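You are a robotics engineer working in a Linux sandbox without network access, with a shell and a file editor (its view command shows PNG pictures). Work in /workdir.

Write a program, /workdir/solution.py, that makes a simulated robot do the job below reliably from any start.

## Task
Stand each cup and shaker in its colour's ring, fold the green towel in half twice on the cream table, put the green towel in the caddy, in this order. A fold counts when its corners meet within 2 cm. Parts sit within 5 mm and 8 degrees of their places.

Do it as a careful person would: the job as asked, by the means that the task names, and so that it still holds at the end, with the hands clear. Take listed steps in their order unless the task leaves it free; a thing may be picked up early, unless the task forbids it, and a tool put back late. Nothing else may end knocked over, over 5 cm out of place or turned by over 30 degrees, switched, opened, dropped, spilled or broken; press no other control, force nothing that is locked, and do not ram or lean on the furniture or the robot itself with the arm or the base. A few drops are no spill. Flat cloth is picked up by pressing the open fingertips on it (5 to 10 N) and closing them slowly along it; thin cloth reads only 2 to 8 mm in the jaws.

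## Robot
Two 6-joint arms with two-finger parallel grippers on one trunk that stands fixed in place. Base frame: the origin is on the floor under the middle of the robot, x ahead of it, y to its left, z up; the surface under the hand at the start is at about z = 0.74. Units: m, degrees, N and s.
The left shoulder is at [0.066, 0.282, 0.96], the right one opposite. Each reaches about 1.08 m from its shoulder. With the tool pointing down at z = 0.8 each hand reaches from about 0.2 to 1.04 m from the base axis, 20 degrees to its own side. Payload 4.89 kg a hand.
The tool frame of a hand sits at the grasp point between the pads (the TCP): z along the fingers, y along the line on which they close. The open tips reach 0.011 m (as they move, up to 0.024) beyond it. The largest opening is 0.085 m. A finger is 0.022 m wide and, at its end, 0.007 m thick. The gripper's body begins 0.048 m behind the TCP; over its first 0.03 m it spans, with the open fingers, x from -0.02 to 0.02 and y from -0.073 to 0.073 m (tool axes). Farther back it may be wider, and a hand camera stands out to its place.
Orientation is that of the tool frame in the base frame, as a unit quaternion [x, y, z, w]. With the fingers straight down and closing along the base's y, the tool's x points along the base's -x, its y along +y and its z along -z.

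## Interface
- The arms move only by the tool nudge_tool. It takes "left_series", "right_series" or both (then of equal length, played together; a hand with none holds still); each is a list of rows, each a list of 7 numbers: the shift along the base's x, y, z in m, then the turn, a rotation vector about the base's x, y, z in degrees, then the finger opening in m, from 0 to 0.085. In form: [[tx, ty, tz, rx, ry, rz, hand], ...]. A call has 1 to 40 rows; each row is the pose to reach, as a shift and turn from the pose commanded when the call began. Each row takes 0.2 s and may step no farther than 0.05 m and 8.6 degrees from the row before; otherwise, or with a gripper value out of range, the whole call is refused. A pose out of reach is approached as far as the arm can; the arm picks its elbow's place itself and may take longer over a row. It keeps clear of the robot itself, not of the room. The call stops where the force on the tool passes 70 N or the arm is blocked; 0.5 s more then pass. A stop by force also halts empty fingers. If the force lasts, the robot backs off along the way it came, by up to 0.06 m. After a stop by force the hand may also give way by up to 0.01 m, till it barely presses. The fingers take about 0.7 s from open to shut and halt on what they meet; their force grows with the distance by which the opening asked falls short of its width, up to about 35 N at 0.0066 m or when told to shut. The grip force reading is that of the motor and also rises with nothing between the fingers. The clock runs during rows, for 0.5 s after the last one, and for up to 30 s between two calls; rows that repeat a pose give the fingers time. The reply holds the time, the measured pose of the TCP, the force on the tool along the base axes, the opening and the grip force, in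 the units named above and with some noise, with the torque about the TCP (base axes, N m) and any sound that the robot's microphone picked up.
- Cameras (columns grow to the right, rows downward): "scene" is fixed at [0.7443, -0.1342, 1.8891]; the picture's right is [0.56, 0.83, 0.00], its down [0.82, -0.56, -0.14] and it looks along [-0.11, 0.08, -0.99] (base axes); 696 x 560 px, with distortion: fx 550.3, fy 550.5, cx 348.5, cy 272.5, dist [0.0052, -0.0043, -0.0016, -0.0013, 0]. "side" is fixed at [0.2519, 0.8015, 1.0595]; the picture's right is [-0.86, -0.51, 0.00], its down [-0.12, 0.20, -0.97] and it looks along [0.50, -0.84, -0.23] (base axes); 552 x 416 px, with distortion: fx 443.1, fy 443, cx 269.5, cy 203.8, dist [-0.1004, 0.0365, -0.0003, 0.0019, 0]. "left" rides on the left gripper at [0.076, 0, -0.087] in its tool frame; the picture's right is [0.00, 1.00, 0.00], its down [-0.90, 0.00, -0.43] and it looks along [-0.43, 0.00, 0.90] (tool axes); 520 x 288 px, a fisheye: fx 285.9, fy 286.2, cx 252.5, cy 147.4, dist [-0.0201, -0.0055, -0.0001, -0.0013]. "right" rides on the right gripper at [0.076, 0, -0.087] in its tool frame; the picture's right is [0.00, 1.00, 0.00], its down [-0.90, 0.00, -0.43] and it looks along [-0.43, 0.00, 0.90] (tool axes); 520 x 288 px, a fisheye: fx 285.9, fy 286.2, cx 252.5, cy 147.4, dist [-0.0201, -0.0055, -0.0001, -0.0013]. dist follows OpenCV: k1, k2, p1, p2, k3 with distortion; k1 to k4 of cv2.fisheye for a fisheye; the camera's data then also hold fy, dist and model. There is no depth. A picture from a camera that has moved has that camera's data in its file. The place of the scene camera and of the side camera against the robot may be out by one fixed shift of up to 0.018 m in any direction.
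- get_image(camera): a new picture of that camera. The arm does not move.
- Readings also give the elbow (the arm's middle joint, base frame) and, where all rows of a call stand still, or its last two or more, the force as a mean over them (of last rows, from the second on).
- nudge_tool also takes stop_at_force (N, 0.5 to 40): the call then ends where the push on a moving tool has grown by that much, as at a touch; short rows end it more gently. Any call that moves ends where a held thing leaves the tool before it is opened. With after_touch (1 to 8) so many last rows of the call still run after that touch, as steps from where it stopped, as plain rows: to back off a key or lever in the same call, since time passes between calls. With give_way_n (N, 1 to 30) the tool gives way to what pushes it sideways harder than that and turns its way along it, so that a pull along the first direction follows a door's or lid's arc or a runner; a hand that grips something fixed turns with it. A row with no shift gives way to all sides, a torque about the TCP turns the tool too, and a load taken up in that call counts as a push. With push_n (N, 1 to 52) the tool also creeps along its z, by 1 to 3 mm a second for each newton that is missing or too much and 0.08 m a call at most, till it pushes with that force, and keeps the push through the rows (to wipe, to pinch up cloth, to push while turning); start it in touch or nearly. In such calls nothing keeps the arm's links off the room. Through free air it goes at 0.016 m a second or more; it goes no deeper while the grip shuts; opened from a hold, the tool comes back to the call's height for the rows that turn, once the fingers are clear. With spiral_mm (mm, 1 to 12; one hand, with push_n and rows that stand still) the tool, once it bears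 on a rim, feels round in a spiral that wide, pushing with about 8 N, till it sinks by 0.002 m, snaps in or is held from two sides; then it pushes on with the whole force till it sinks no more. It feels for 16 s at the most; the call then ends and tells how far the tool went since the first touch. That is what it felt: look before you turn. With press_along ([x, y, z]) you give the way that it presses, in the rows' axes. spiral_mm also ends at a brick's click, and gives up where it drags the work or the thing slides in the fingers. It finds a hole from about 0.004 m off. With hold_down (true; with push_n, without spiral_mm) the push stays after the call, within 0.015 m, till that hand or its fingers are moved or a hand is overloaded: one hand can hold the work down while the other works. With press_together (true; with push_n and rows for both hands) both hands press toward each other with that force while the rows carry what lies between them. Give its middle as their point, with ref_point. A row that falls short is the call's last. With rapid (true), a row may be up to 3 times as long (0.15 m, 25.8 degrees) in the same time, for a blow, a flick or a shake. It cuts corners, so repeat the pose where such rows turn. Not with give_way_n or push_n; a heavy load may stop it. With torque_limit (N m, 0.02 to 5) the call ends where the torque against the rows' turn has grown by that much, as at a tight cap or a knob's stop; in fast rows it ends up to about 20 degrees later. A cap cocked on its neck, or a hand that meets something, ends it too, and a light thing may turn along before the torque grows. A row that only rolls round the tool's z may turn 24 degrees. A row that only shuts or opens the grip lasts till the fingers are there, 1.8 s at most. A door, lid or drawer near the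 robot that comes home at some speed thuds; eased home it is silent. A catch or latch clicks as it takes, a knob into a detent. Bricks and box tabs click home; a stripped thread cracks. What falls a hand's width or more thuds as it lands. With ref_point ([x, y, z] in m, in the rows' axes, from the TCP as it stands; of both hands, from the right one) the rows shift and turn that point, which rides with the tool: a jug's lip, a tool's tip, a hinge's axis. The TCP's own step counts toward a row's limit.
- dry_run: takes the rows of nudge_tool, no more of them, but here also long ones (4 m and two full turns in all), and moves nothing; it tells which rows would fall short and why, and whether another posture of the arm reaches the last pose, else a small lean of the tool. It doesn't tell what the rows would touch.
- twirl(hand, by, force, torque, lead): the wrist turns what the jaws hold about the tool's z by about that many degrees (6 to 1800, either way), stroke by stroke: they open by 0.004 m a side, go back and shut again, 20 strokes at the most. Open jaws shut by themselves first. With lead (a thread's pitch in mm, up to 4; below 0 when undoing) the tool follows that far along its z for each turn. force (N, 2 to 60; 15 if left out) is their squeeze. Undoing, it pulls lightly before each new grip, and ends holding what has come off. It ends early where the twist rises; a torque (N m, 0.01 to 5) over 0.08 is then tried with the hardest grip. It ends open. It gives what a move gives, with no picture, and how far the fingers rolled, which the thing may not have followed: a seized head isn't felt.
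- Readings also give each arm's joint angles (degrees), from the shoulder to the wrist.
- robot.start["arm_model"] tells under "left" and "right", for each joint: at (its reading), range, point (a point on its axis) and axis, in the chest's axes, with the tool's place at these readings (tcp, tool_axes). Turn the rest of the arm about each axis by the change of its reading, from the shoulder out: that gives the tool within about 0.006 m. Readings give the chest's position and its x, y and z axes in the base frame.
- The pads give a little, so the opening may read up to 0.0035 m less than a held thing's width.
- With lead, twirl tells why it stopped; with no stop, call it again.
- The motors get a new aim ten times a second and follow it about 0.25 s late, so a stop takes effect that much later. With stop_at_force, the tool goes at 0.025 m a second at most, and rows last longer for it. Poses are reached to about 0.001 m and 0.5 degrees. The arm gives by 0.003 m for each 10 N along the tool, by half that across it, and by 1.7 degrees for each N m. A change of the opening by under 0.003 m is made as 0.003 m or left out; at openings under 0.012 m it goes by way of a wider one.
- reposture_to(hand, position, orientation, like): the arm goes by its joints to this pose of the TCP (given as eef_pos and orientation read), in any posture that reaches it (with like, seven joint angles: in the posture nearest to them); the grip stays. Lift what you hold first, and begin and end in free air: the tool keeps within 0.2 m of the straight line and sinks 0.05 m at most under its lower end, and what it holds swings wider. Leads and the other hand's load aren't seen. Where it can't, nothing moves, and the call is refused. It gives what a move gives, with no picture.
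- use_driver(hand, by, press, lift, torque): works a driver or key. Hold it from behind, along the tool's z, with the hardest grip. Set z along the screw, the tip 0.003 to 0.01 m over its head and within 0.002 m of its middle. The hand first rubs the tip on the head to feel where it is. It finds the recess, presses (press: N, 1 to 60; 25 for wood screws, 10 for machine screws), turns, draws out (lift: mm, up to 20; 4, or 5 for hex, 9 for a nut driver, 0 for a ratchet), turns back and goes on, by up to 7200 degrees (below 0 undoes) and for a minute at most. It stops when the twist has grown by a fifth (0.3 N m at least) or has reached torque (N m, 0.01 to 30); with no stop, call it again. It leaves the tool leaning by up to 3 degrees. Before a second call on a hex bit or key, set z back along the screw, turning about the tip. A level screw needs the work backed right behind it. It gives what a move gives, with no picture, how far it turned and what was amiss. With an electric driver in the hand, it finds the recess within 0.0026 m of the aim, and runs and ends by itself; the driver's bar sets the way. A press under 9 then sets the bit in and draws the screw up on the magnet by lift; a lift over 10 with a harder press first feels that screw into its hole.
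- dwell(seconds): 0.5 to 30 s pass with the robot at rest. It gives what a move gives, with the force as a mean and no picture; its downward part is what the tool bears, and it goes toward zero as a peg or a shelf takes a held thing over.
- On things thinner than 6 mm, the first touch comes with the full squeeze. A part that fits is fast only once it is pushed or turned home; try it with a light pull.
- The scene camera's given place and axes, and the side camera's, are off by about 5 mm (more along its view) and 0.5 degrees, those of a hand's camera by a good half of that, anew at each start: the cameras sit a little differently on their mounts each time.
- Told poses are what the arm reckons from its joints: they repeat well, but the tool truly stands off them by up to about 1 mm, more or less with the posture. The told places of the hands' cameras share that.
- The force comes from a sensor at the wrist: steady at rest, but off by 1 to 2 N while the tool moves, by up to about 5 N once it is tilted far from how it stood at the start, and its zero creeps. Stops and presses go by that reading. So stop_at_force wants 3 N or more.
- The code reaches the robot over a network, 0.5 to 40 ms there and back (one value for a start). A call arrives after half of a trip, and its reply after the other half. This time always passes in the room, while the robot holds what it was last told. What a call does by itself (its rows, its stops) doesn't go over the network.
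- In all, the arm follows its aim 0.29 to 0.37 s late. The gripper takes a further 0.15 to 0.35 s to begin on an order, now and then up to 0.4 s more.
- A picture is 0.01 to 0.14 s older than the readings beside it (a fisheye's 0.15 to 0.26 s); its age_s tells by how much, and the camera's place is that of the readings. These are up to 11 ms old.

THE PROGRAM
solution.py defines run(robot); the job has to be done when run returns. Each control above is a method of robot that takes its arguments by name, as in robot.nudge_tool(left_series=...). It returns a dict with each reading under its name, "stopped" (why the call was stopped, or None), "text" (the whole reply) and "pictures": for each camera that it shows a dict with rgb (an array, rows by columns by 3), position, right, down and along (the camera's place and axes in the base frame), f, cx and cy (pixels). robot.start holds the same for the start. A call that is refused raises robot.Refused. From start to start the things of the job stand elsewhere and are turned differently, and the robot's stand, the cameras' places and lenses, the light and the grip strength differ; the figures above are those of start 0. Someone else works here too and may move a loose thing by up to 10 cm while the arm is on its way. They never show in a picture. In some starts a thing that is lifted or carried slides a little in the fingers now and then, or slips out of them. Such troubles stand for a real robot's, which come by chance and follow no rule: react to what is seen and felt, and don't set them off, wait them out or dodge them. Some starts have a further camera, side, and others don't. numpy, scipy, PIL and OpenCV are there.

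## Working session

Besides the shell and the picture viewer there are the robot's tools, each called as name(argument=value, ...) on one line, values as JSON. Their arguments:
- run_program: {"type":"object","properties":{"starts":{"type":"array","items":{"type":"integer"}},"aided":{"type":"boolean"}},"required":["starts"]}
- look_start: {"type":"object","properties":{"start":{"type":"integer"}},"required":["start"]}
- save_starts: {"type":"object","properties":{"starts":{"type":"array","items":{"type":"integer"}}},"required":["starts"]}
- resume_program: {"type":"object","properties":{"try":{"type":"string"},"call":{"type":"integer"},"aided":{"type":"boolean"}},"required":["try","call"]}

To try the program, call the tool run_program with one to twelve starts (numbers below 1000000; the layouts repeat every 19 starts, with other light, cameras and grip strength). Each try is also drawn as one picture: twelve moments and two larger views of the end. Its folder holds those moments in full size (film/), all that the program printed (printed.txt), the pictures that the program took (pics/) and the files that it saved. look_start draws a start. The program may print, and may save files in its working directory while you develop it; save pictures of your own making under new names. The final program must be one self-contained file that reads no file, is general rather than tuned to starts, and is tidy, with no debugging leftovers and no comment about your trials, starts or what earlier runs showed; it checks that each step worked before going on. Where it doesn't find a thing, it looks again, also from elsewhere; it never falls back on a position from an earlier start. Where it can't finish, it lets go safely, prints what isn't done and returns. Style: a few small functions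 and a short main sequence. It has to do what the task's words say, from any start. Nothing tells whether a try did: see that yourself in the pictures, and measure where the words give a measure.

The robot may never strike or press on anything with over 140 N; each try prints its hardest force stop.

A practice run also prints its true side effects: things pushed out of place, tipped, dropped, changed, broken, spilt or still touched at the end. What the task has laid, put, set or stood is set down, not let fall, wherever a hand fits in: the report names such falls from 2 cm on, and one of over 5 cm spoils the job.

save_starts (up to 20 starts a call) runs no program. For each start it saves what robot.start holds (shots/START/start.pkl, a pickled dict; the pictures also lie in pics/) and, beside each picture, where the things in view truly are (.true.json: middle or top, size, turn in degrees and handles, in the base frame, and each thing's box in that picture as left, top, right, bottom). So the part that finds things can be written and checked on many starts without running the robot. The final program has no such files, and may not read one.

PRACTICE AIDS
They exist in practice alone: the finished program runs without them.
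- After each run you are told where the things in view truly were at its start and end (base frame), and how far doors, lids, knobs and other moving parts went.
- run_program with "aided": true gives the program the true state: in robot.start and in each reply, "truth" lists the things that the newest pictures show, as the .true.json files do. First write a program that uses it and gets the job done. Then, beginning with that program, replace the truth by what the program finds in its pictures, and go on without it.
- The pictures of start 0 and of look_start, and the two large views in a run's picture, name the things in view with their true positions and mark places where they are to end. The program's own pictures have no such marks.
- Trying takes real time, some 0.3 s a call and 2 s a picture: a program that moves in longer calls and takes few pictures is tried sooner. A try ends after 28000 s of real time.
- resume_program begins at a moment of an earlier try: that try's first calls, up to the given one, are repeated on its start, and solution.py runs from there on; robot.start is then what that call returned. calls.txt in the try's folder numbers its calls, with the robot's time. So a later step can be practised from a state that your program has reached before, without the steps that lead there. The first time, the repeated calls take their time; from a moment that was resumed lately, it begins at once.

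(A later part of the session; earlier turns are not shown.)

```bash
cd /workdir; cat src/vision.py src/pieces.py
```

```text
# ---------------------------------------------------------------- cameras

def project(picture, points):
    """Pixels (column, row) of points in the base frame; far outside the picture if behind it."""
    d = np.asarray(points, float) - picture["position"]
    x, y, z = (d @ np.asarray(picture[axis], float) for axis in ("right", "down", "along"))
    k = [*picture.get("dist", ()), 0, 0, 0, 0, 0]
    if picture.get("model") == "fisheye":
        r = np.maximum(np.hypot(x, y), 1e-9)
        t = np.arctan2(r, z)
        s = t * (1 + t**2 * (k[0] + t**2 * (k[1] + t**2 * (k[2] + t**2 * k[3])))) / r
        u, v, seen = x * s, y * s, t < 1.3
    else:
        x, y = x / np.maximum(z, 1e-6), y / np.maximum(z, 1e-6)
        r2 = np.minimum(x * x + y * y, 2.0)
        s = 1 + r2 * (k[0] + r2 * (k[1] + r2 * k[4]))
        u = x * s + 2 * k[2] * x * y + k[3] * (r2 + 2 * x * x)
        v = y * s + k[2] * (r2 + 2 * y * y) + 2 * k[3] * x * y
        seen = r2 < 2.0
    pixels = np.stack([picture["cx"] + picture["f"] * u,
                       picture["cy"] + picture.get("fy", picture["f"]) * v], axis=-1)
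    return np.where(seen[..., None], pixels, -1e4)


def sample(image, pixels, outside=0):
    """The image's values at these pixels."""
    flat = np.asarray(pixels, np.float32).reshape(-1, 2)
    padded = np.zeros((-(-len(flat) // 1024) * 1024, 2), np.float32)
    padded[:len(flat)] = flat
    out = cv2.remap(image, padded.reshape(-1, 1024, 2), None, cv2.INTER_LINEAR,
                    borderMode=cv2.BORDER_CONSTANT, borderValue=(outside,) * 4)
    return out.reshape(len(padded), -1)[:len(flat)].reshape(np.shape(pixels)[:-1] + image.shape[2:])


class Grid:
    """A level raster over the table; its rows run along x and its columns along y."""

    def __init__(self, centre, half, cell):
        self.cell = cell
        count = np.round(2 * np.broadcast_to(half, 2) / cell).astype(int) + 1
        self.origin = np.asarray(centre, float)[:2] - (count - 1) * cell / 2
        self.xy = self.origin + np.moveaxis(np.indices(count), 0, -1) * cell

    def view(self, picture, image, z, outside=0):
        return sample(image, project(picture, at_height(self.xy, z)), outside)

    def read(self, raster, xy, outside=0):
        return sample(raster.astype(np.float32), ((np.asarray(xy) - self.origin) / self.cell)[..., ::-1], outside)


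def log_colour(rgb):
    """Red against green, blue against green and lightness, as logarithms."""
    r, g, b = np.moveaxis(np.log(np.asarray(rgb, np.float32) + 4), -1, 0)
    return np.stack([r - g, b - g, (r + g + b) / 3], axis=-1)


def ramp(x, zero, one):
    return np.clip((x - zero) / (one - zero), 0, 1)


def table_colours(pictures, table):
    """How the bare cream table looks to each camera; it serves as the white balance."""
    grid = Grid(table, TABLE_HALF - 0.03, 0.008)

    def usual(camera, where):
        rgb = grid.view(pictures[camera], pictures[camera]["rgb"], TABLE_Z)
        seen = log_colour(rgb[where & (rgb.min(axis=-1) > 45) & (rgb.max(axis=-1) < 254)])
        if len(seen) < 20:
            return np.array([0.11, -0.2, 5.4])
        few = seen[::len(seen) // 300 + 1]
        alike = norm((few[:, None] - few) * (1, 1, 0.15)) < 0.05
        return np.median(few[alike[np.argmax(alike.sum(axis=1))]], axis=0)

    above = log_colour(grid.view(pictures["scene"], pictures["scene"]["rgb"], TABLE_Z))
    bare = ndimage.binary_erosion(norm((above - usual("scene", True)) * (1, 1, 0.15)) < 0.12, iterations=2)
    return {camera: usual(camera, bare) for camera in ("scene", *HANDS)}


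CREAM = np.array([0.05, -0.12, 0.0])
WOOD = np.array([0.16, -0.27])
HUES = {"red": (-3, 12, 0.25), "orange": (-40, 19, 0.4), "yellow": (-77, 12, 0.4),
        "green": (-140, 26, 0.3), "blue": (132, 28, 0.2), "purple": (76, 30, 0.14)}


class View:
    """A picture with its colours balanced, its edges marked and the robot's fingers blanked out."""

    def __init__(self, picture, white, hands=()):
        self.picture = picture
        rgb = picture["rgb"].astype(np.float32)
        self.colour = (log_colour(cv2.GaussianBlur(rgb, (0, 0), 0.8)) - white + CREAM).astype(np.float32)
        self.clear = np.ones(rgb.shape[:2], np.float32)
        self.clear = self.without([block for q in hands for block in finger_blocks(q)]).clear
        smooth = cv2.GaussianBlur(rgb, (0, 0), 0.9)
        dx, dy = (cv2.Sobel(smooth, -1, *order) / 8 for order in ((1, 0), (0, 1)))
        power = dot(dx, dx) + dot(dy, dy)
        scale = np.sqrt(power + 1e-6) * (2 * cv2.GaussianBlur(np.sqrt(power), (0, 0), 3) + 3)
        self.edges = np.dstack([dot(dx, dx) - dot(dy, dy), 2 * dot(dx, dy)]) * (self.clear / scale)[..., None]
        self.soft_edges = 2 * cv2.GaussianBlur(self.edges, (0, 0), 2.0)
        self.likenesses = {}

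    def without(self, blocks):
        """The view with these convex blocks of points blanked out."""
        view = copy(self)
        view.clear, view.likenesses = self.clear.copy(), {}
        for block in blocks:
            pixels = project(self.picture, block)
            if (pixels[:, 0] > -1e3).sum() > 2:
                outline = cv2.convexHull(np.round(pixels[pixels[:, 0] > -1e3]).astype(np.int32))
                cv2.fillConvexPoly(view.clear, outline, 0)
                cv2.polylines(view.clear, [outline], True, 0, 4)
        return view

    def likeness(self, name):
        """From 0 to 1, how much each pixel has the named colour."""
        if name not in self.likenesses:
            strength, light = norm(self.colour[..., :2]), self.colour[..., 2]
            greener, bluer = (dot(self.colour[..., :2] - CREAM[:2], heading(a)) for a in (-158, 112))
            if name == "white":
                like = ramp(norm(self.colour[..., :2] - CREAM[:2] / 2), 0.28, 0.14) * ramp(light, -1.4, -0.9)
            elif name == "outlined":
                edges = self.edges * (ramp(norm(self.edges), 0.2, 0.35) * self.clear)[..., None]
                like = cv2.GaussianBlur(norm(edges), (0, 0), 14) - norm(cv2.GaussianBlur(edges, (0, 0), 14))
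            elif name == "paint":
                like = cv2.GaussianBlur(ramp(norm(self.colour[..., :2] - WOOD), 0.1, 0.35), (0, 0), 1.5)
            elif name == "wood":
                like = ramp(norm(self.colour[..., :2] - WOOD), 0.16, 0.08)
            elif name == "board":
                like = ramp(greener, 0.1, 0.2) * ramp(bluer, 0.09, 0.13) * ramp(bluer, 0.3, 0.24)
            elif name == "towel":
                like = ramp(greener, 0.1, 0.3) * ramp(bluer, 0.13, 0.08) * ramp(bluer, -0.3, -0.2)
            elif name == "black":
                like = ramp(strength, 0.32, 0.2) * ramp(light, -0.7, -1.1)
            else:
                hue, spread, least = HUES[name]
                like = ramp(abs(wrap(bearing(self.colour) - hue)), 1.5 * spread, 0.7 * spread)
                like *= ramp(strength, least, least + 0.16)
            self.likenesses[name] = like.astype(np.float32)
        return self.likenesses[name]


def finger_blocks(q):
    """Corner points of convex blocks that cover both fingers of a hand."""
    half, tip = q[6] / 2, tip_reach(q[6])
    sections = [(0.012, half, half + 0.009, tip + 0.001), (0.012, half, half + 0.016, tip - 0.036),
                (0.017, half - 0.002, half + 0.028, tip - 0.044), (0.021, 0.0, 0.075, -0.08)]
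    return [q[:3] + rotation(q).apply([(sx * x, side * y, z) for x, *ys, z in pair for y in ys for sx in (-1, 1)])
            for side in (-1, 1) for pair in zip(sections, sections[1:])]


def normals_of(curves):
    """Unit normals of curves of pixels that run along the second last axis."""
    return across(unit(np.gradient(curves, axis=-2)))


def edge_strength(view, pixels, normals, soft=False):
    x, y = normals[..., 0], normals[..., 1]
    return dot(sample(view.soft_edges if soft else view.edges, pixels), np.stack([x * x - y * y, 2 * x * y], axis=-1))


def align(outlines, views, spread, reaches, strength=edge_strength):
    """Fits a model to the edges in the views, from its parameters at zero, which may vary by about spread.

    outlines(parameters, view) gives curves of pixels and which of their points can be seen.
    Returns the parameters and the share of those points that lie on an edge.
    """
    x, spread = np.zeros(len(spread)), np.asarray(spread, float)
    for reach in reaches:
        found, steps = [], np.arange(-reach, reach + 0.1, 0.25)
        for view in views:
            curves, shown = outlines(x * spread, view)
            shown = shown & (sample(view.clear, curves) > 0.9)
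            points, normals = curves[shown], normals_of(curves)[shown]
            if shown.any():
                profile = strength(view, points[:, None] + steps[:, None] * normals[:, None], normals[:, None])
                peak = np.argmax(profile * (1 - 0.4 * (steps / reach) ** 2), axis=1)
                near = np.maximum(profile, 0) ** 4 * (abs(steps - steps[peak, None]) < 1.1) + 1e-12
                offset = (near @ steps) / near.sum(axis=1)
                weight = ramp(profile.max(axis=1), 0.12, 0.4)
                found.append((view, shown, points + offset[:, None] * normals, normals, weight))
        if not found:
            return x * spread, 0.0

        def misses(x):
            return np.concatenate([dot(outlines(x * spread, view)[0][shown] - points, normals)
                                   for view, shown, points, normals, _ in found])

        weights = np.concatenate([f[-1] for f in found])
        slopes = np.column_stack([misses(x + 0.01 * e) - misses(x) for e in np.eye(len(x))]) / 0.01
        miss, change = misses(x), np.zeros(len(x))
        for soft in reach * np.array([1.0, 0.6, 0.4, 0.3, 0.3]):
            w = 0.5 * weights / (1 + ((miss + slopes @ change) / soft) ** 2)
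            change = -np.linalg.solve(slopes.T @ (w[:, None] * slopes) + np.eye(len(x)), slopes.T @ (w * miss) + x)
        x = x + change
    return x * spread, float(np.mean(weights * (abs(misses(x)) < 1.3)))


AXES = ("right", "down", "along")


def mounted(picture, q, mount):
    """The picture with its camera placed by the hand's pose and the mount (place and axes in the tool frame)."""
    place, *axes = rotation(q).apply(mount)
    return dict(picture, position=q[:3] + place, **dict(zip(AXES, axes)))


def find_mount(pictures, poses):
    """How a hand's camera truly sits, from where its pictures show the open pads."""
    told = rotation(poses[0]).inv().apply([pictures[0]["position"] - poses[0][:3], *(pictures[0][a] for a in AXES)])
    half, tip = FULL_OPEN / 2, tip_reach(FULL_OPEN) - 0.0007
    corners = np.array([(-0.0102, half + 0.0003, tip - 0.03), (-0.0102, half, tip),
                        (0.0102, half, tip), (0.0102, half + 0.007, tip)])
    pad = np.linspace(corners[:-1], corners[1:], 18, axis=1)[:, 2:-2]
    pads = DOWN.apply(np.concatenate([pad, pad * (1, -1, 1)]).reshape(-1, 3)).reshape(6, -1, 3)

    def mount(x):
        return np.vstack([told[0] + x[:3], Rot.from_rotvec(x[3:]).apply(told[1:])])

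    def outlines(x, view):
        return project(mounted(view.picture, pose((0, 0), 0), mount(x)), pads), np.ones(pads.shape[:2], bool)

    views = [View(picture, np.zeros(3)) for picture in pictures]
    error, quality = max((align(outlines, views, [0.003] * 6, (reach, 0.7 * reach, 6, 4, 2, 2)) for reach in (22, 14, 8)),
                         key=lambda fit: fit[1])
    return mount(error) if quality > 0.7 else told


def find_table(picture):
    """The middle of the table, from the steps in brightness at its four edges."""
    grid = Grid((0.65, 0.0), (0.7, 1.0), 0.004)
    top = grid.view(picture, np.log(picture["rgb"].astype(np.float32).mean(axis=2) + 10), TABLE_Z, np.nan)
    centre = []
    for axis, half in enumerate(TABLE_HALF):
        lines = np.moveaxis(top, axis, 0)
        rise = np.nan_to_num(np.clip(lines[2:] - lines[:-2], -0.2, 0.2)).sum(axis=1)
        span = round(2 * half / grid.cell)
        centre.append(grid.origin[axis] + (np.argmax(rise[:-span] - rise[span:]) + 1) * grid.cell + half)
    return np.array(centre)


# ---------------------------------------------------------------- cups and shakers

PROFILES = {"cup": np.array([[-0.035, 0.0272], [0.035, 0.0283]]),
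            "shaker": np.array([[-0.036, 0.016], [0.0247, 0.0158], [0.0316, 0.0157], [0.036, 0.0128]])}


@dataclass(frozen=True, eq=False)
class Piece:
    """A cup or shaker with its axis from foot to top; centre and axis may be arrays of guesses."""
    colour: str
    kind: str
    centre: np.ndarray = None
    axis: np.ndarray = None

    @property
    def name(self):
        return f"{self.colour} {self.kind}"

    @property
    def profile(self):
        """Its circles: how far along the axis from the centre, and their radii."""
        return PROFILES[self.kind]

    @property
    def radius(self):
        return self.profile[:, 1].max()

    @property
    def tilt(self):
        return np.degrees(np.arccos(np.clip(self.axis[2], -1, 1)))

    def resting(self, xy, axis=UP, floor=TABLE_Z):
        """The piece with that axis and its lowest point on the floor."""
        along, radius = self.profile.T
        drop = (norm(axis[..., None, :2]) * radius - axis[..., 2:] * along).max(axis=-1)
        return replace(self, centre=at_height(xy, floor + drop), axis=axis)

    def settled(self):
        """The fitted pose made upright or level, and set on the table, where it nearly is."""
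        axis = {0: UP, 6: self.lying(bearing(self.axis)), 12: -UP}.get(round(self.tilt / 15), self.axis)
        floor = self.centre[2] - self.resting(self.centre, axis, 0.0).centre[2]
        return self.resting(self.centre, axis, floor if floor > TABLE_Z + 0.002 else TABLE_Z)

    def lying(self, direction):
        """Its axis when it lies on its side."""
        rise, widening = self.profile[1] - self.profile[0]
        return unit(at_height(heading(direction), widening / rise))

    def frame(self):
        side = unit(np.cross(UP, self.axis) + (0, 1e-6, 0))
        return Rot.from_matrix(np.column_stack([np.cross(side, self.axis), side, self.axis]))

    def moved(self, shift, turn=(0.0, 0.0, 0.0)):
        return replace(self, centre=self.centre + shift, axis=Rot.from_rotvec(turn).apply(self.axis))

    def cloud(self):
        along, angle = np.meshgrid(np.linspace(*self.profile[[0, -1], 0], 12), np.arange(0, 360, 15))
        rings = np.interp(along, *self.profile.T)[..., None] * heading(angle)
        return self.centre + self.frame().apply(at_height(rings, along).reshape(-1, 3))

    def seen_from(self, view):
        """The camera's height along the axis and distance from it, and the axes toward and across it."""
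        to_camera = view.picture["position"] - self.centre
        height = dot(to_camera, self.axis)[..., None]
        out = to_camera - height * self.axis
        return height, norm(out)[..., None] + 1e-6, unit(out), np.cross(self.axis, unit(out))

    def pixels(self, view, local):
        """Pixels of points given as (toward the camera, across, along the axis)."""
        axes = np.stack([*self.seen_from(view)[2:], self.axis], axis=-2)
        return project(view.picture, self.centre[..., None, None, :] + local @ axes[..., None, :, :])

    def outlines(self, view, count=28):
        """Its circles and its two sides as curves of pixels, and which of their points face the camera."""
        height, distance = self.seen_from(view)[:2]
        along, radius = self.profile.T
        around = heading((np.arange(count) + 0.5) * 360 / count)
        limit = (radius[:-1] + (height - along[:-1]) * np.diff(radius) / np.diff(along)) / distance
        limits = np.concatenate([np.where(height < along[0], -2, 2), limit, np.where(height > along[-1], -2, 2)], axis=-1)
        circles = at_height(radius[:, None, None] * around, along[:, None])
        t = np.linspace(0.05, 0.95, count)
        turn = heading(np.degrees(np.arccos(np.clip(limit[..., :1], -1, 1))) * [-1, 1])[..., None, :]
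        sides = at_height(np.interp(t, (0, 1), radius[:2])[:, None] * turn, np.interp(t, (0, 1), along[:2]))
        curves = np.concatenate([np.broadcast_to(circles, sides.shape[:-3] + circles.shape), sides], axis=-3)
        shown = around[:, 0] > np.minimum(limits[..., :-1], limits[..., 1:])[..., None]
        has_sides = np.broadcast_to(abs(limit[..., :1, None]) < 0.8, sides.shape[:-1])
        return self.pixels(view, curves), np.concatenate([shown, has_sides], axis=-2)

    def colour_match(self, views):
        """From 0 to 1, how well the colours inside its outline agree with the views."""
        along, side = np.meshgrid(np.linspace(-0.028, 0.028, 6), np.array([-0.6, 0, 0.6]) * self.profile[0, 1])
        sums = 0
        for view in views:
            height, distance = (v[..., None] for v in self.seen_from(view)[:2])
            pixels = self.pixels(view, np.stack([0 * along, side, along], axis=-1))
            surface = along + (height - along) * np.minimum(self.radius / distance, 1)
            capped = (surface > self.profile[1, 0]) & (self.kind == "shaker")
            clear, like = sample(view.clear, pixels), sample(view.likeness(self.colour), pixels)
            metal = np.maximum(sample(view.likeness("white"), pixels), 0.6 * (1 - like))
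            sums = sums + np.sum([like * clear * ~capped, clear * ~capped, metal * clear * capped, clear * capped], axis=(-1, -2))
        return sums[0] / (sums[1] + 2) * (0.5 + 0.5 * (sums[2] + 1) / (sums[3] + 1))

    def edge_match(self, views, soft=False):
        """About 0 to 1, how well its circles and both its sides follow edges in the views."""
        total = length = 0
        for view in views:
            curves, shown = self.outlines(view, 14 if soft else 28)
            steps = np.gradient(curves, axis=-2)
            weight = shown * sample(view.clear, curves) * np.minimum(norm(steps), 20)
            total = total + (edge_strength(view, curves, across(unit(steps)), soft) * weight).sum(axis=-1)
            length = length + weight.sum(axis=-1)
        parts = np.maximum(total, 0) / (length + 8)
        return (parts ** 0.5 * length).sum(axis=-1) ** 2 / (length.sum(axis=-1) + 40) ** 2

    def match(self, views, soft=False):
        return self.edge_match(views, soft) * np.sqrt(0.02 + self.colour_match(views))

    def fitted(self, views, shift, turn, reaches=(6, 4, 2, 2)):
        """The piece moved onto the edges in the views, by about these rows of shifts and turns."""
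        def place(x):
            return self.moved(x[:len(shift)] @ shift, x[len(shift):] @ turn)
        return place(align(lambda x, view: place(x).outlines(view), views, np.ones(len(shift) + len(turn)), reaches)[0])


PIECES = ([Piece(colour, "cup") for colour in ("red", "yellow", "blue", "orange")]
          + [Piece(colour, "shaker") for colour in ("purple", "green", "black", "white")])


def overhead(grid, views, image, z):
    """The mean over the views of image(view), as seen from above at height z."""
    total, clear = (sum(grid.view(view.picture, f(view), z) for view in views) for f in (image, lambda view: view.clear))
    return total / (clear + 0.1)


def disc(radius):
    return cv2.getStructuringElement(cv2.MORPH_ELLIPSE, (2 * round(radius) + 1,) * 2)


def towel_mask(grid, views, z):
    """Where the towel is: the largest green patch, with its stripes filled in."""
    green = (overhead(grid, views, lambda view: view.likeness("towel") * view.clear, z) > 0.4).astype(np.uint8)
    labels, count = ndimage.label(cv2.morphologyEx(green, cv2.MORPH_CLOSE, disc(0.012 / grid.cell)))
    areas = np.bincount(labels.ravel(), minlength=2)[1:] * grid.cell ** 2
    return ndimage.binary_fill_holes(labels == np.argmax(areas) + 1) & (areas.max() > 0.008)


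def likely_spots(cue, views, grid, area, count):
    """Places within the area where that cue stands out."""
    like = overhead(grid, views, lambda view: view.likeness(cue) * view.clear, TABLE_Z + 0.028)
    blob = (ndimage.gaussian_filter(like, 2.5) - 0.6 * ndimage.gaussian_filter(like, 7)) * area
    peaks = (blob == ndimage.maximum_filter(blob, 7)) & (blob > max(0.004, 0.15 * blob.max()))
    return list(grid.xy[peaks][np.argsort(-blob[peaks])[:count]])


def rough_poses(piece, views, spot):
    """The best few of many standing, leaning and lying poses near that spot, with their scores."""
    axes = np.vstack([UP, unit(at_height(heading(np.arange(0, 360, 45)), 3.7)), piece.lying(np.arange(0, 360, 15))])
    offsets = Grid((0, 0), 0.021, 0.006).xy.reshape(-1, 2)
    a, o, floor = (v.ravel() for v in np.meshgrid(range(len(axes)), range(len(offsets)), (0.003, 0.028)))
    guess = piece.resting(spot + offsets[o], axes[a], TABLE_Z + floor)
    likely = np.argsort(-guess.colour_match(views) - (a == 0) + 0.1 * (floor > 0.01))[:2400 if piece.colour == "white" else 900]
    guess = replace(guess, centre=guess.centre[likely], axis=guess.axis[likely])
    score = guess.match(views, soft=True)
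    for bonus in ((a[likely] == 0), 0, 0):
        i = np.argmax(score + bonus)
        yield score[i], replace(guess, centre=guess.centre[i], axis=guess.axis[i])
        score[(guess.axis @ guess.axis[i] > 0.98) & (norm(guess.centre - guess.centre[i]) < 0.012)] = -1


def refitted(piece, views):
    """The score and pose of the piece moved onto the edges in the views; a leaning one may turn out upright."""
    shifts, turns = 0.005 * np.eye(3), 0.08 * np.eye(3)
    fits = [piece.fitted(views, shifts, turns)]
    if piece.tilt < 25:
        fits.append(replace(piece, axis=UP).fitted(views, shifts, 0 * turns))
    score, best = max(((fit.match(views) * (0.92 if fit.tilt else 1), fit) for fit in fits), key=lambda found: found[0])
    return score, best.settled()


def find_piece(piece, views, grid, others):
    """The score and pose of the piece's best fit to the views on that grid."""
    views = [view.without([other.cloud() for other in others]) for view in views]
    towel = towel_mask(grid, views, TABLE_Z + 0.015)
    cue = "outlined" if piece.colour == "white" else piece.colour
    spots = likely_spots(cue, views, grid, ~towel, 4) + likely_spots(cue, views, grid, towel, 3)
    spots += likely_spots("outlined", views, grid, ~towel, 8)[4 * (cue == "outlined"):] * (piece.kind == "shaker")

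    def ranked(found):
        crowded = any(norm(found[1].centre - other.centre) < 0.028 for other in others)
        on_towel = piece.colour in ("green", "white", "black") and grid.read(towel, found[1].centre[:2]) > 0.5
        return found[0] * (0.0 if crowded else 0.65 if on_towel else 1.0)

    rough = sorted((found for spot in spots for found in rough_poses(piece, views, spot)), key=ranked, reverse=True)
    again = [found for _, guess in rough[:4] for found in rough_poses(piece, views, guess.centre[:2])]
    fits = [refitted(guess, views) for _, guess in rough[:4] + sorted(again, key=ranked, reverse=True)[:5]]
    fits += [refitted(replace(fit, axis=fit.axis * (-1, -1, 1)), views) for _, fit in fits if fit.tilt > 60]
    return max([(0.0, piece)] + [(ranked(found), found[1]) for found in fits], key=lambda found: found[0])
```

```bash
cd /workdir; cat src/caddy.py src/move.py src/plan.py src/room.py
```

```text
# ---------------------------------------------------------------- the caddy

CADDY_HALF = np.array([0.18, 0.155])
CADDY_FLOOR, PLATE_Z, CADDY_TOP = 0.746, 0.77, 0.776
COMPARTMENT = np.array([-0.062, 0.0])
RINGS = np.array([(x, y) for x in (0.1398, 0.0757) for y in (0.105, 0.035, -0.035, -0.105)])
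RING_KINDS = ["cup"] * 4 + ["shaker"] * 4
RING_INNER, RING_OUTER = np.repeat([0.029, 0.0175], 4), np.repeat([0.0344, 0.0224], 4)


@dataclass(frozen=True, eq=False)
class Caddy:
    """The caddy's place; its own x runs from the compartment to the plate with the rings."""
    centre: np.ndarray
    yaw: float

    def world(self, xy):
        return self.centre + turned(xy, self.yaw)

    def circles(self, radii):
        return at_height(self.world(RINGS[:, None] + radii[:, None, None] * heading(np.arange(0, 361, 10))), PLATE_Z)

    def cloud(self):
        xy = Grid((0, 0), CADDY_HALF, 0.005).xy.reshape(-1, 2)
        wall = (abs(xy) > CADDY_HALF - 0.007).any(axis=1)
        return at_height(self.world(xy), np.where(wall, CADDY_TOP, PLATE_Z))[wall | (xy[:, 0] > 0.048)]

    def fitted(self, views):
        """The caddy moved onto the rings in the views, and the share of their rims that agree."""
        def place(x):
            return Caddy(self.centre + x[:2], self.yaw + x[2])

        def outlines(x, view, radii):
            curves = project(view.picture, np.concatenate([place(x).circles(r) for r in radii]))
            return curves, np.ones(curves.shape[:2], bool)

        rough = align(lambda x, view: outlines(x, view, [(RING_INNER + RING_OUTER) / 2]), views, (0.004, 0.004, 1.0),
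                      (9, 6, 4), lambda view, pixels, _: sample(view.likeness("paint"), pixels))[0]
        fine, agreement = align(lambda x, view: outlines(rough + x, view, [RING_OUTER]), views, (0.002, 0.002, 0.5), (3, 2, 2))
        return place(rough + fine), agreement

    def ring_numbers(self, view):
        """Which ring has the colour of each piece."""
        colours = np.median(sample(view.colour, project(view.picture, self.circles((RING_INNER + RING_OUTER) / 2))), axis=1)
        strength, light = norm(colours[:, :2]), colours[:, 2]
        misfits = [abs(wrap(bearing(colours) - HUES[p.colour][0])) / 90 - strength if p.colour in HUES
                   else strength + (light if p.colour == "black" else -light) for p in PIECES]
        other_kind = np.array([[p.kind != kind for kind in RING_KINDS] for p in PIECES])
        return dict(zip((p.name for p in PIECES), linear_sum_assignment(np.array(misfits) + 100 * other_kind)[1]))


def find_caddy(views, grid, yaws):
    """The best place on the grid for a wooden box with painted rings."""
    wood = overhead(grid, views, lambda view: view.likeness("wood") * view.clear, PLATE_Z)
    paint = overhead(grid, views, lambda view: view.likeness("paint") * view.clear, PLATE_Z)
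    paint = cv2.morphologyEx(paint, cv2.MORPH_TOPHAT, disc(0.036 / grid.cell))
    around, found = Grid((0, 0), 0.28, grid.cell).xy, []
    for yaw in yaws:
        xy = turned(around, -yaw)
        off_ring = abs(norm(xy[:, :, None] - RINGS) - (RING_INNER + RING_OUTER) / 2).min(axis=-1)
        beyond = (abs(xy) - CADDY_HALF).max(axis=-1)
        box, rings = (beyond < 0) - 0.5 * (beyond < 0.03), 8.0 * (off_ring < 0.004)
        score = sum(cv2.filter2D(image, -1, template, borderType=cv2.BORDER_CONSTANT) for image, template in ((wood, box), (paint, rings)))
        found.append((score.max(), Caddy(grid.xy.reshape(-1, 2)[np.argmax(score)], yaw)))
    return max(found, key=lambda f: f[0])[1]


# ---------------------------------------------------------------- getting about

TRAVEL_Z = 0.905


def over(q):
    return raised(q, np.maximum(TRAVEL_Z - q[..., 2], 0))


def route(start, goal, table):
    """Up, away from the walls, across and down."""
    def inside(q):
        xy = np.minimum(np.maximum(q[:2], table + (-1, 0.19 - TABLE_HALF[1])), table + (TABLE_HALF[0] - 0.17, 1))
        return shifted(q, xy - q[:2])
    if abs(goal[5] - start[5]) < 10 and norm(goal[:2] - start[:2]) < 0.05:
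        return [goal]
    return [over(start), inside(over(start)), inside(over(goal)), over(goal), goal]


LEANS = np.array([(0, 0)] + [tilt * heading(a) for tilt in range(5, 70, 5) for a in range(0, 360, 15)])


def eased(hand, q, table, clouds=()):
    """The pose with as much more lean as the arm needs to reach it and to keep off the walls."""
    poses = np.tile(q, (len(LEANS), 1))
    poses[:, 3:5] += LEANS
    return poses[np.argmin(risk(hand, poses, table, clouds) + 0.012 * norm(LEANS) + IMPOSSIBLE * (norm(poses[:, 3:5]) > 66))]


def rest_pose(hand, table):
    return pose((0.42, table[1] + {"left": 0.48, "right": -0.32}[hand]), 1.0)


def view_pose(hand, target, distance, yaw, table):
    """A safe pose from which the hand's camera has the target in the clear part of its picture."""
    leans = [(0, 0)] + [tilt * heading(a) for tilt in (10, 20, 30, 40) for a in range(0, 360, 30)]
    poses = np.array([pose(target, 0, yaw, FULL_OPEN, lean) for lean in leans])
    poses[:, :3] = target + rotation(poses).apply([0.15 * distance - 0.01, 0, -distance])
    poses[:, 5] = facing(hand, target) + np.clip(wrap(yaw - facing(hand, target)), -145, 145)
    cost = risk(hand, poses, table) + 0.01 * norm(poses[:, 3:5])
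    return poses[np.argmin(cost)] if cost.min() < IMPOSSIBLE else None


# ---------------------------------------------------------------- planning grasps

PITCHES = np.arange(-120, 121, 7.5)
SPINS = np.arange(0, 360, 15)


def hover(q):
    """Where the hand waits before a grasp, with the piece in view."""
    return shifted(q, 0.085 * unit(UP - rotation(q).apply(UP)))


def grasps(hand, piece, slack, table, clouds, shunned=()):
    """For each pitch of the tool against the piece's axis: the best pose round that axis and its cost."""
    angles = np.stack(np.meshgrid(SPINS, PITCHES), axis=-1).reshape(-1, 2)
    turns = piece.frame() * Rot.from_euler("ZY", angles, degrees=True) * DOWN
    width = 2 * piece.radius
    spots = piece.centre + 0.009 * piece.axis - (tip_reach(width) - 0.008) * turns.apply(UP)
    poses = pose_of(spots, turns, min(width + slack, FULL_OPEN), facing(hand, piece.centre))
    cost = np.full(len(poses), 10 * IMPOSSIBLE)
    fit = norm(poses[:, 3:5]) < 61
    q = poses[fit]
    stages = (q, opened(q, width), raised(q, 0.03), (q + hover(q)) / 2, hover(q), over(q), over(hover(q)))
    if fit.any():
        cost[fit] = np.max([risk(hand, stage, table, clouds) for stage in stages], axis=0)
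        cost[fit] += (norm(q[:, 3:5]) / 110) ** 2 + (abs(q[:, 5] - facing(hand, piece.centre)) / 500) ** 2
    for failed in shunned:
        cost += 0.3 * (norm(poses[:, :3] - failed[:3]) < 0.02) * ((turns * rotation(failed).inv()).magnitude() < 0.5)
    best = np.arange(len(PITCHES)) * len(SPINS) + cost.reshape(len(PITCHES), -1).argmin(axis=1)
    return poses[best], cost[best]


# ---------------------------------------------------------------- what is where

class Room(Rig):
    """The robot with its cameras calibrated, and what is known about the things on the table."""

    def __init__(self, robot):
        super().__init__(robot)
        pictures = robot.start["pictures"]
        self.table = find_table(pictures["scene"])
        self.white = table_colours(pictures, self.table)
        self.mount = {h: find_mount([pictures[h]], [self.measured(h)]) for h in HANDS}
        self.grid = Grid(self.table, TABLE_HALF + 0.02, 0.005)
        self.board = self.towel = np.zeros(self.grid.xy.shape[:2], bool)
        self.caddy = self.rings = None
        self.loose, self.placed = {}, set()

    def look(self, *cameras):
        views = []
        for camera, picture in zip(cameras, self.pictures(*cameras)):
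            hands = {h: opened(self.measured(h), min(self.width(h), FULL_OPEN)) for h in HANDS}
            if camera in HANDS:
                picture = mounted(picture, hands[camera], self.mount[camera])
            views.append(View(picture, self.white[camera], hands.values()))
        return views

    def travel(self, hand, goal):
        if self.go(hand, *route(self.at[hand], goal, self.table)):
            raise Mishap("the arm was stopped on its way")

    def park(self, *hands):
        rests = {h: rest_pose(h, self.table) for h in hands}
        paths = {h: route(self.at[h], q, self.table) for h, q in rests.items() if norm(self.at[h][:3] - q[:3]) > 0.01}
        if paths:
            self.move(paths)

    def overview(self):
        self.park(*HANDS)
        views = self.look("scene")
        self.note_flat_things(views)
        return views

    def note_flat_things(self, views):
        """Keeps track of where the towel and the board lie."""
        seen = sum(self.grid.view(view.picture, view.clear, TABLE_Z) for view in views) > 0.99
        teal = overhead(self.grid, views, lambda view: view.likeness("board") * view.clear, TABLE_Z + 0.008) > 0.45
        self.towel = towel_mask(self.grid, views, TABLE_Z + 0.005)
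        self.board = np.where(seen & ~self.towel, ndimage.binary_opening(teal, iterations=3), self.board)

    def seated(self, piece):
        """The piece standing in its ring."""
        return piece.resting(self.caddy.world(RINGS[self.rings[piece.name]]), UP, CADDY_FLOOR)

    def note(self, piece):
        self.forget(piece)
        if piece.tilt < 8 and norm((piece.centre - self.seated(piece).centre) * (1, 1, 0.5)) < 0.006:
            self.placed.add(piece.name)
        else:
            self.loose[piece.name] = piece

    def forget(self, piece):
        self.loose.pop(piece.name, None)
        self.placed.discard(piece.name)

    def missing(self):
        return [piece for piece in PIECES if piece.name not in self.loose and piece.name not in self.placed]

    def others(self, piece=None):
        known = [*self.loose.values(), *(self.seated(p) for p in PIECES if p.name in self.placed)]
        return [other for other in known if piece is None or other.name != piece.name]

    def clouds(self, piece=None):
        """What a hand has to keep clear of while it handles that piece, and by how much."""
        others = [other.cloud() for other in self.others(piece)]
        return [(cKDTree(self.caddy.cloud()), 0.004)] + ([(cKDTree(np.vstack(others)), 0.012)] if others else [])

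    def in_caddy(self, xy):
        return (abs(turned(xy - self.caddy.centre, -self.caddy.yaw)) < CADDY_HALF).all(axis=-1)

    def clearance(self, taken=False):
        """For each cell of the grid, how far it lies inside the free part of the table that the hands work well on."""
        xy = self.grid.xy
        reach = np.min([norm(xy - shoulder(h)[:2]) for h in HANDS], axis=0)
        taken = taken | self.board | self.in_caddy(xy) | (abs(xy - self.table) > TABLE_HALF).any(axis=-1) | (abs(reach - 0.61) > 0.31)
        return (ndimage.distance_transform_edt(~taken) - ndimage.distance_transform_edt(taken)) * self.grid.cell


def look_around(room, spot, distance=0.28, yaws=(-90, 0, 90)):
    """Views of that spot from several sides, by the nearer hand."""
    hand = "left" if spot[1] > room.table[1] else "right"
    room.park(OTHER[hand])
    views = []
    for yaw in sorted(yaws, key=lambda yaw: yaw * np.sign(room.at[hand][5] + 1e-3), reverse=True):
        q = view_pose(hand, at_height(spot, TABLE_Z + 0.025), distance, yaw, room.table)
        if q is not None and not room.go(hand, *route(room.at[hand], q, room.table)):
            views += room.look(hand)
    return views


def locate_caddy(room):
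    """Finds the caddy in the overview and measures it from near by."""
    for distance in (0.25, 0.3, 0.2):
        rough = find_caddy(room.overview(), Grid(room.table, TABLE_HALF, 0.004), np.arange(-180, 180, 6))
        views = look_around(room, rough.world(RINGS.mean(axis=0)), distance, [0])
        if views:
            room.caddy = find_caddy(views, Grid(rough.centre, 0.3, 0.004), rough.yaw + np.arange(-9, 10, 3))
            room.caddy, agreement = room.caddy.fitted([views[0].without([p.cloud() for p in room.others()])])
            if agreement > 0.6:
                room.rings = room.rings or room.caddy.ring_numbers(views[0])
                return
    raise Failed("the caddy's rings were not found")


def search_spots(room, hint):
    """Where to look for missing pieces: near the hint, where the overview shows their colours, then everywhere."""
    if hint is not None:
        yield hint
    views = room.overview()
    area = ~room.towel & ~room.in_caddy(room.grid.xy) & (abs(room.grid.xy - room.table) < TABLE_HALF - 0.02).all(axis=-1)
    spots = [spot for p in room.missing() if p.colour in HUES for spot in likely_spots(p.colour, views, room.grid, area, 1)]
    if spots:
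        yield from [np.median(spots, axis=0), *spots]
    yield from (room.table + (x, y) for y in (0.42, 0.14, -0.14, -0.42) for x in (-0.22, 0.0, 0.22))


def locate_pieces(room, hint):
    """Looks until it is known where every cup and shaker is."""
    visited = []
    for spot in search_spots(room, hint) if room.missing() else ():
        if any(norm(spot - other) < 0.06 for other in visited):
            continue
        visited.append(spot)
        views = look_around(room, spot)
        low, high = np.maximum(spot - 0.25, room.table - TABLE_HALF), np.minimum(spot + 0.25, room.table + TABLE_HALF)
        for piece in room.missing() if views else ():
            score, found = find_piece(piece, views, Grid((low + high) / 2, (high - low) / 2, 0.005), room.others())
            if score > 0.25:
                room.note(found)
        if not room.missing():
            return
    if room.missing():
        raise Failed("not found: " + ", ".join(piece.name for piece in room.missing()))
```

```bash
cd /workdir; cat src/handle.py src/dev.py
```

```text
# ---------------------------------------------------------------- moving cups and shakers

ORIGIN = pose((0, 0), 0)


def riding(piece, before, after):
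    """Where a held piece is after the hand has gone from one pose to another."""
    turn = rotation(after) * rotation(before).inv()
    return replace(piece, centre=after[:3] + turn.apply(piece.centre - before[:3]), axis=turn.apply(piece.axis))


def taking(q, piece, goal):
    """Where the hand at q has to go to bring a held piece to goal."""
    turn = Rot.align_vectors([goal.axis], [piece.axis])[0]
    return pose_of(goal.centre + turn.apply(q[:3] - piece.centre), turn * rotation(q), q[6], q[5])


def holds(room, hand, piece):
    return abs(room.width(hand) - 2 * piece.radius + 0.0007) < 0.003


def spare_spot(room, piece):
    """A free place between the arms for setting the piece down and taking it anew."""
    taken = room.towel.copy()
    for other in room.others(piece):
        taken |= norm(room.grid.xy - other.centre[:2]) < 0.03
    merit = np.minimum(room.clearance(taken), 0.13) - 0.1 * norm(room.grid.xy - room.table - (-0.22, 0))
    return room.grid.xy.reshape(-1, 2)[np.argmax(merit)]


def best_move(room, piece, shunned):
    """The cheapest next move for the piece: into its ring, or first to a spare spot, stood up or laid toward the robot."""
    clouds, spot = room.clouds(piece), spare_spot(room, piece)
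    goals = (room.seated(piece), piece.resting(spot), piece.resting(spot, piece.lying(180)))
    leaves = {h: [grasps(h, goal, 0.01, room.table, clouds) for goal in goals] for h in HANDS}
    at_ring = min(leaves[h][0][1].min() for h in HANDS)
    waiting = IMPOSSIBLE * (at_ring > IMPOSSIBLE and not room.in_caddy(piece.centre[:2]))
    extras = (3.0 * (piece.tilt > 45) - min(at_ring, 5), 0.4 + waiting, 1.6 + waiting)
    moves = []
    for hand in HANDS:
        takes, take_cost = grasps(hand, piece, 0.022, room.table, clouds, shunned)
        for goal, (poses, cost), extra in zip(goals, leaves[hand], extras):
            best = np.argmin(take_cost + cost)
            moves.append((take_cost[best] + cost[best] + extra, hand, piece, goal, takes[best], poses[best]))
    return min(moves, key=lambda move: move[0])


def look_closely(room, hand, piece):
    """The piece as the hand's camera now shows it."""
    score, seen = refitted(piece, [room.look(hand)[0].without([other.cloud() for other in room.others(piece)])])
    if score < 0.17 or norm(seen.centre - piece.centre) > 0.02 or seen.axis @ piece.axis < 0.93:
        raise Mishap(f"the {piece.name} is not where it was")
    return seen


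def take(room, hand, piece, q):
    """Grips the piece in that pose; returns it as it would be with the hand at ORIGIN."""
    room.travel(hand, hover(q))
    seen = look_closely(room, hand, piece)
    q = taking(q, piece, seen)
    room.go(hand, 0.6 * hover(q) + 0.4 * q)
    if not room.go(hand, q, stop_at_force=6):
        room.grip([hand], 2 * piece.radius - 0.007)
    if room.at[hand][6] > 2 * piece.radius or not holds(room, hand, piece):
        let_go(room, hand, q[6])
        raise Mishap(f"the {piece.name} was not gripped")
    load = riding(seen, room.measured(hand), ORIGIN)
    return replace(load, centre=load.centre * (1, 0, 1), axis=unit(load.axis * (1, 0, 1)))


def let_go(room, hand, opening):
    room.grip([hand], opening)
    room.go(hand, hover(room.at[hand]))


def low_route(room, hand, load, goal):
    """A way to over the goal that keeps the hand and its load as low as the things on the table allow."""
    corners = route(room.at[hand], over(goal), room.table)[:-1] or [over(room.at[hand]), over(goal)]
    poses = np.vstack([np.linspace(a, b, int(norm(b[:2] - a[:2]) / 0.04) + 2)[:-1] for a, b in zip(corners, corners[1:])] + corners[-1:])
    spheres = np.vstack([hand_spheres(goal[6]), np.pad(DOWN.apply(load.cloud()[::5]), ((0, 0), (0, 1)))])
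    centres = poses[:, None, :3] + np.einsum("nij,kj->nki", rotation(poses).as_matrix(), spheres[:, :3])
    heap = at_height(room.grid.xy[room.towel], TABLE_Z + 0.05)
    things = cKDTree(np.vstack([heap, room.caddy.cloud(), *(other.cloud() for other in room.others(load))]))
    lifts = np.arange(0.05, -0.1, -0.01)
    moved = centres + lifts[:, None, None, None] * UP
    gaps = np.minimum(things.query(moved, distance_upper_bound=0.1)[0], moved[..., 2] - TABLE_Z) - spheres[:, 3]
    lowest = np.maximum(np.cumprod(gaps.min(axis=-1) > 0.022, axis=0).sum(axis=0) - 1, 0)
    return raised(poses, ndimage.maximum_filter1d(lifts[lowest], 5))


def bring(room, hand, load, goal):
    """Carries the load to that pose of the hand, and feels its way down at the end."""
    goal = opened(goal, room.at[hand][6])
    for _ in range(3):
        stop = room.go(hand, *low_route(room, hand, load, goal)) or room.go(hand, goal, stop_at_force=5)
        if not holds(room, hand, load):
            raise Mishap(f"the {load.name} slipped")
        if "left the tool" not in (stop or ""):
            break
    if stop:
        raise Mishap("the arm was stopped on its way")


def look_in_hand(room, hand, load):
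    """Measures how the load sits in the fingers, which it may have slid in; returns it and the view."""
    view, q = room.look(hand)[0], room.measured(hand)
    piece, (x, y, z) = riding(load, ORIGIN, q), rotation(q).as_matrix().T
    guesses = [piece.moved(-slide * UP, turn * y) for slide in (0, 0.005, 0.011) for turn in (0, -0.08, 0.08, -0.2, 0.2)]
    fits = [guess.fitted([view], np.array([0.001 * x, 0.002 * z]), np.array([(0.04 if i else 0.006) * y]))
            for i, guess in enumerate(guesses)]
    scores = [fit.match([view]) * (0.75 if i else 1.0) for i, fit in enumerate(fits)]
    return riding(fits[np.argmax(scores)], q, ORIGIN), view


def set_down(room, hand, load, goal):
    """Lowers the load onto goal till it bears; on the rim of a ring it feels round for the hole."""
    q = taking(room.at[hand], riding(load, ORIGIN, room.at[hand]), goal)
    room.go(hand, shifted(room.at[hand], q[:2] - room.at[hand][:2]), raised(q, room.at[hand][2] - q[2]), hold=1)
    stop = room.go(hand, raised(q, 0.005), step=0.003, stop_at_force=4)
    if stop and room.at[hand][2] > q[2] + 0.012 and room.in_caddy(goal.centre[:2]) and holds(room, hand, load):
        room.go(hand, room.at[hand], hold=2, push_n=8, spiral_mm=4, press_along=[0, 0, -1])
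        room.at[hand] = room.measured(hand)
        stop = room.at[hand][2] > q[2] + 0.018
    if not stop:
        room.go(hand, raised(room.at[hand], q[2] - 0.008 - room.at[hand][2]), step=0.002, stop_at_force=4)
    if not holds(room, hand, load):
        raise Mishap(f"the {load.name} slipped")
    return room.at[hand][2] < q[2] + 0.012


def insert(room, hand, load, q):
    """Brings the load over its ring, measures both, and puts it in."""
    bring(room, hand, load, raised(q, 0.044))
    for _ in range(3):
        load, view = look_in_hand(room, hand, load)
        hidden = [riding(load, ORIGIN, room.at[hand]), *room.others(load)]
        caddy, agreement = room.caddy.fitted([view.without([piece.cloud() for piece in hidden])])
        if agreement < 0.5:
            break
        room.caddy, above = caddy, room.at[hand]
        if set_down(room, hand, load, room.seated(load)):
            return
        room.go(hand, raised(room.at[hand], above[2] - room.at[hand][2]))
    raise Mishap(f"the {load.name} did not go into its ring")


def put_aside(room, hand, load):
    """Sets what the hand still holds down on a spare spot."""
    q = shifted(room.at[hand], spare_spot(room, load) - room.at[hand][:2])
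    held = riding(load, ORIGIN, q)
    goal = held.resting(held.centre, held.axis)
    bring(room, hand, load, raised(taking(q, held, goal), 0.02))
    set_down(room, hand, load, goal)
    let_go(room, hand, 2 * load.radius + 0.015)


def move_piece(room, hand, piece, goal, take_at, leave_at):
    room.park(OTHER[hand])
    load = take(room, hand, piece, take_at)
    room.forget(piece)
    try:
        if room.in_caddy(goal.centre[:2]):
            insert(room, hand, load, leave_at)
            goal = room.seated(piece)
        else:
            bring(room, hand, load, raised(leave_at, 0.02))
            set_down(room, hand, look_in_hand(room, hand, load)[0], goal)
    except Mishap:
        if holds(room, hand, load):
            put_aside(room, hand, load)
        raise
    let_go(room, hand, leave_at[6])
    room.note(look_closely(room, hand, goal))


def check_rings(room):
    """Looks at the rings again, and forgets the pieces that do not stand in them."""
    locate_caddy(room)
    views = look_around(room, room.caddy.world(RINGS.mean(axis=0)), 0.2)
    for piece in room.others():
        score, seen = refitted(piece, [view.without([other.cloud() for other in room.others(piece)]) for view in views])
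        room.note(seen) if score > 0.15 else room.forget(piece)


def stand_pieces(room):
    """Moves cups and shakers, always the easiest next, until each is seen standing in its ring."""
    locate_caddy(room)
    hint, shunned, mishaps = None, [], Counter()
    for _ in range(70):
        locate_pieces(room, hint)
        if not room.loose:
            check_rings(room)
            if len(room.placed) == len(PIECES):
                return
            hint = room.caddy.centre
            continue
        moves = [best_move(room, piece, shunned) for piece in room.loose.values()]
        cost, hand, piece, *move = min(moves, key=lambda m: m[0] + 1.0 * (m[2].kind == "shaker") + 0.3 * mishaps[m[2].name])
        if cost >= IMPOSSIBLE - 5 * room.in_caddy(move[0].centre[:2]):
            raise Failed("no hand can get at: " + ", ".join(room.loose))
        try:
            move_piece(room, hand, piece, *move)
        except Mishap as mishap:
            print("Trying again:", mishap)
            mishaps[piece.name] += 1
            shunned.append(move[1])
            hint = room.at[hand][:2]
            for other in list(room.loose.values()):
                if other.name == piece.name or norm(other.centre[:2] - hint) < 0.25:
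                    room.forget(other)
            room.go(hand, over(room.at[hand]))
            if "ring" in str(mishap):
                locate_caddy(room)
    raise Failed("too many mishaps with the cups and shakers")

# ---- development only
import time, pickle, builtins
_LOG = open('log.txt', 'a')
_T0 = time.time()
def log(*a):
    _LOG.write(' '.join(str(np.round(x, 4).tolist()) if isinstance(x, (np.ndarray, float)) else str(x) for x in a) + '\n'); _LOG.flush()
class Spy:
    def __init__(s, robot):
        s.r = robot; s.start = robot.start; s.Refused = robot.Refused; s.n = 0; s.truth = {}; s.last = robot.start
        s.note(robot.start)
    def note(s, o):
        for x in o.get('truth', []) or []:
            s.truth[x['name'] + (' top' if 'top' in x and x['name'] == 'caddy' else '')] = x
    def __getattr__(s, name):
        f = getattr(s.r, name)
        def call(**kw):
            t = time.time(); s.n += 1
            o = f(**kw); s.note(o)
            if name == 'get_image':
                p = dict(o['pictures'][kw['camera']]); p['rgb'] = cv2.imencode('.png', p['rgb'][:, :, ::-1])[1]
                with open('shots.pkl', 'ab') as fh:
                    pickle.dump(dict(n=s.n, cam=kw['camera'], pic=p, truth=o.get('truth'), read={k: v for k, v in s.last.items() if k not in ('pictures', 'text', 'truth')}, tag=TAG[0]), fh)
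                tw = [x for x in o.get('truth') or [] if 'own_corners' in x]
                log('#%d' % s.n, 'pic', kw['camera'], TAG[0], *([tw[0]['own_corners'], tw[0]['lies_open']] if tw and ('towel' in TAG[0] or TAG[0].startswith('T')) else []))
            elif 't' in o:
                s.last = o
                hs = [h for h in HANDS if h + '_series' in kw] or HANDS
                log('#%d' % s.n, name[:5], 't=%.1f real=%.0f' % (o['t'], time.time() - _T0), {k: v for k, v in kw.items() if 'series' not in k} or '', (o['stopped'] or '')[:90],
                    *['| %s %s F%s w%.4f' % (h[0], o[h + '_eef_pos'], o[h + '_force'], o[h + '_width']) for h in hs], *[l for l in o['text'].split('\n') if 'sound' in l or 'heard' in l])
            return o
        return call
TAG = ['']
def tag(t):
    TAG[0] = t; log('==', t)

import os, functools, traceback
START = int(os.getcwd().split('start')[-1].split('_')[0]) if 'start' in os.getcwd() else 0
def _short(x):
    if isinstance(x, (np.ndarray, float)): return str(np.round(x, 3).tolist())
    if isinstance(x, dict): return '{' + ', '.join(f'{k}: {_short(v)}' for k, v in x.items()) + '}'
    if isinstance(x, (list, tuple)): return '(' + ', '.join(map(_short, x)) + ')'
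    if type(x).__name__ == 'Piece': return f'{x.name} {_short(x.centre)} {_short(x.axis)}'
    return str(x) if isinstance(x, (str, int, bool, type(None))) else ''
def trace(*names):
    for name in names:
        def wrap_(f, name=name):
            def g(*a, **k):
                old = TAG[0]; TAG[0] = old + '/' + name; log('==', TAG[0], *map(_short, a), _short(k) if k else '')
                try:
                    r = f(*a, **k)
                    if r is not None and _short(r): log('=>', name, _short(r))
                    return r
                except Exception as e:
                    log('!!', name, type(e).__name__, e); raise
                finally: TAG[0] = old
            return g
        globals()[name] = wrap_(globals()[name])
```

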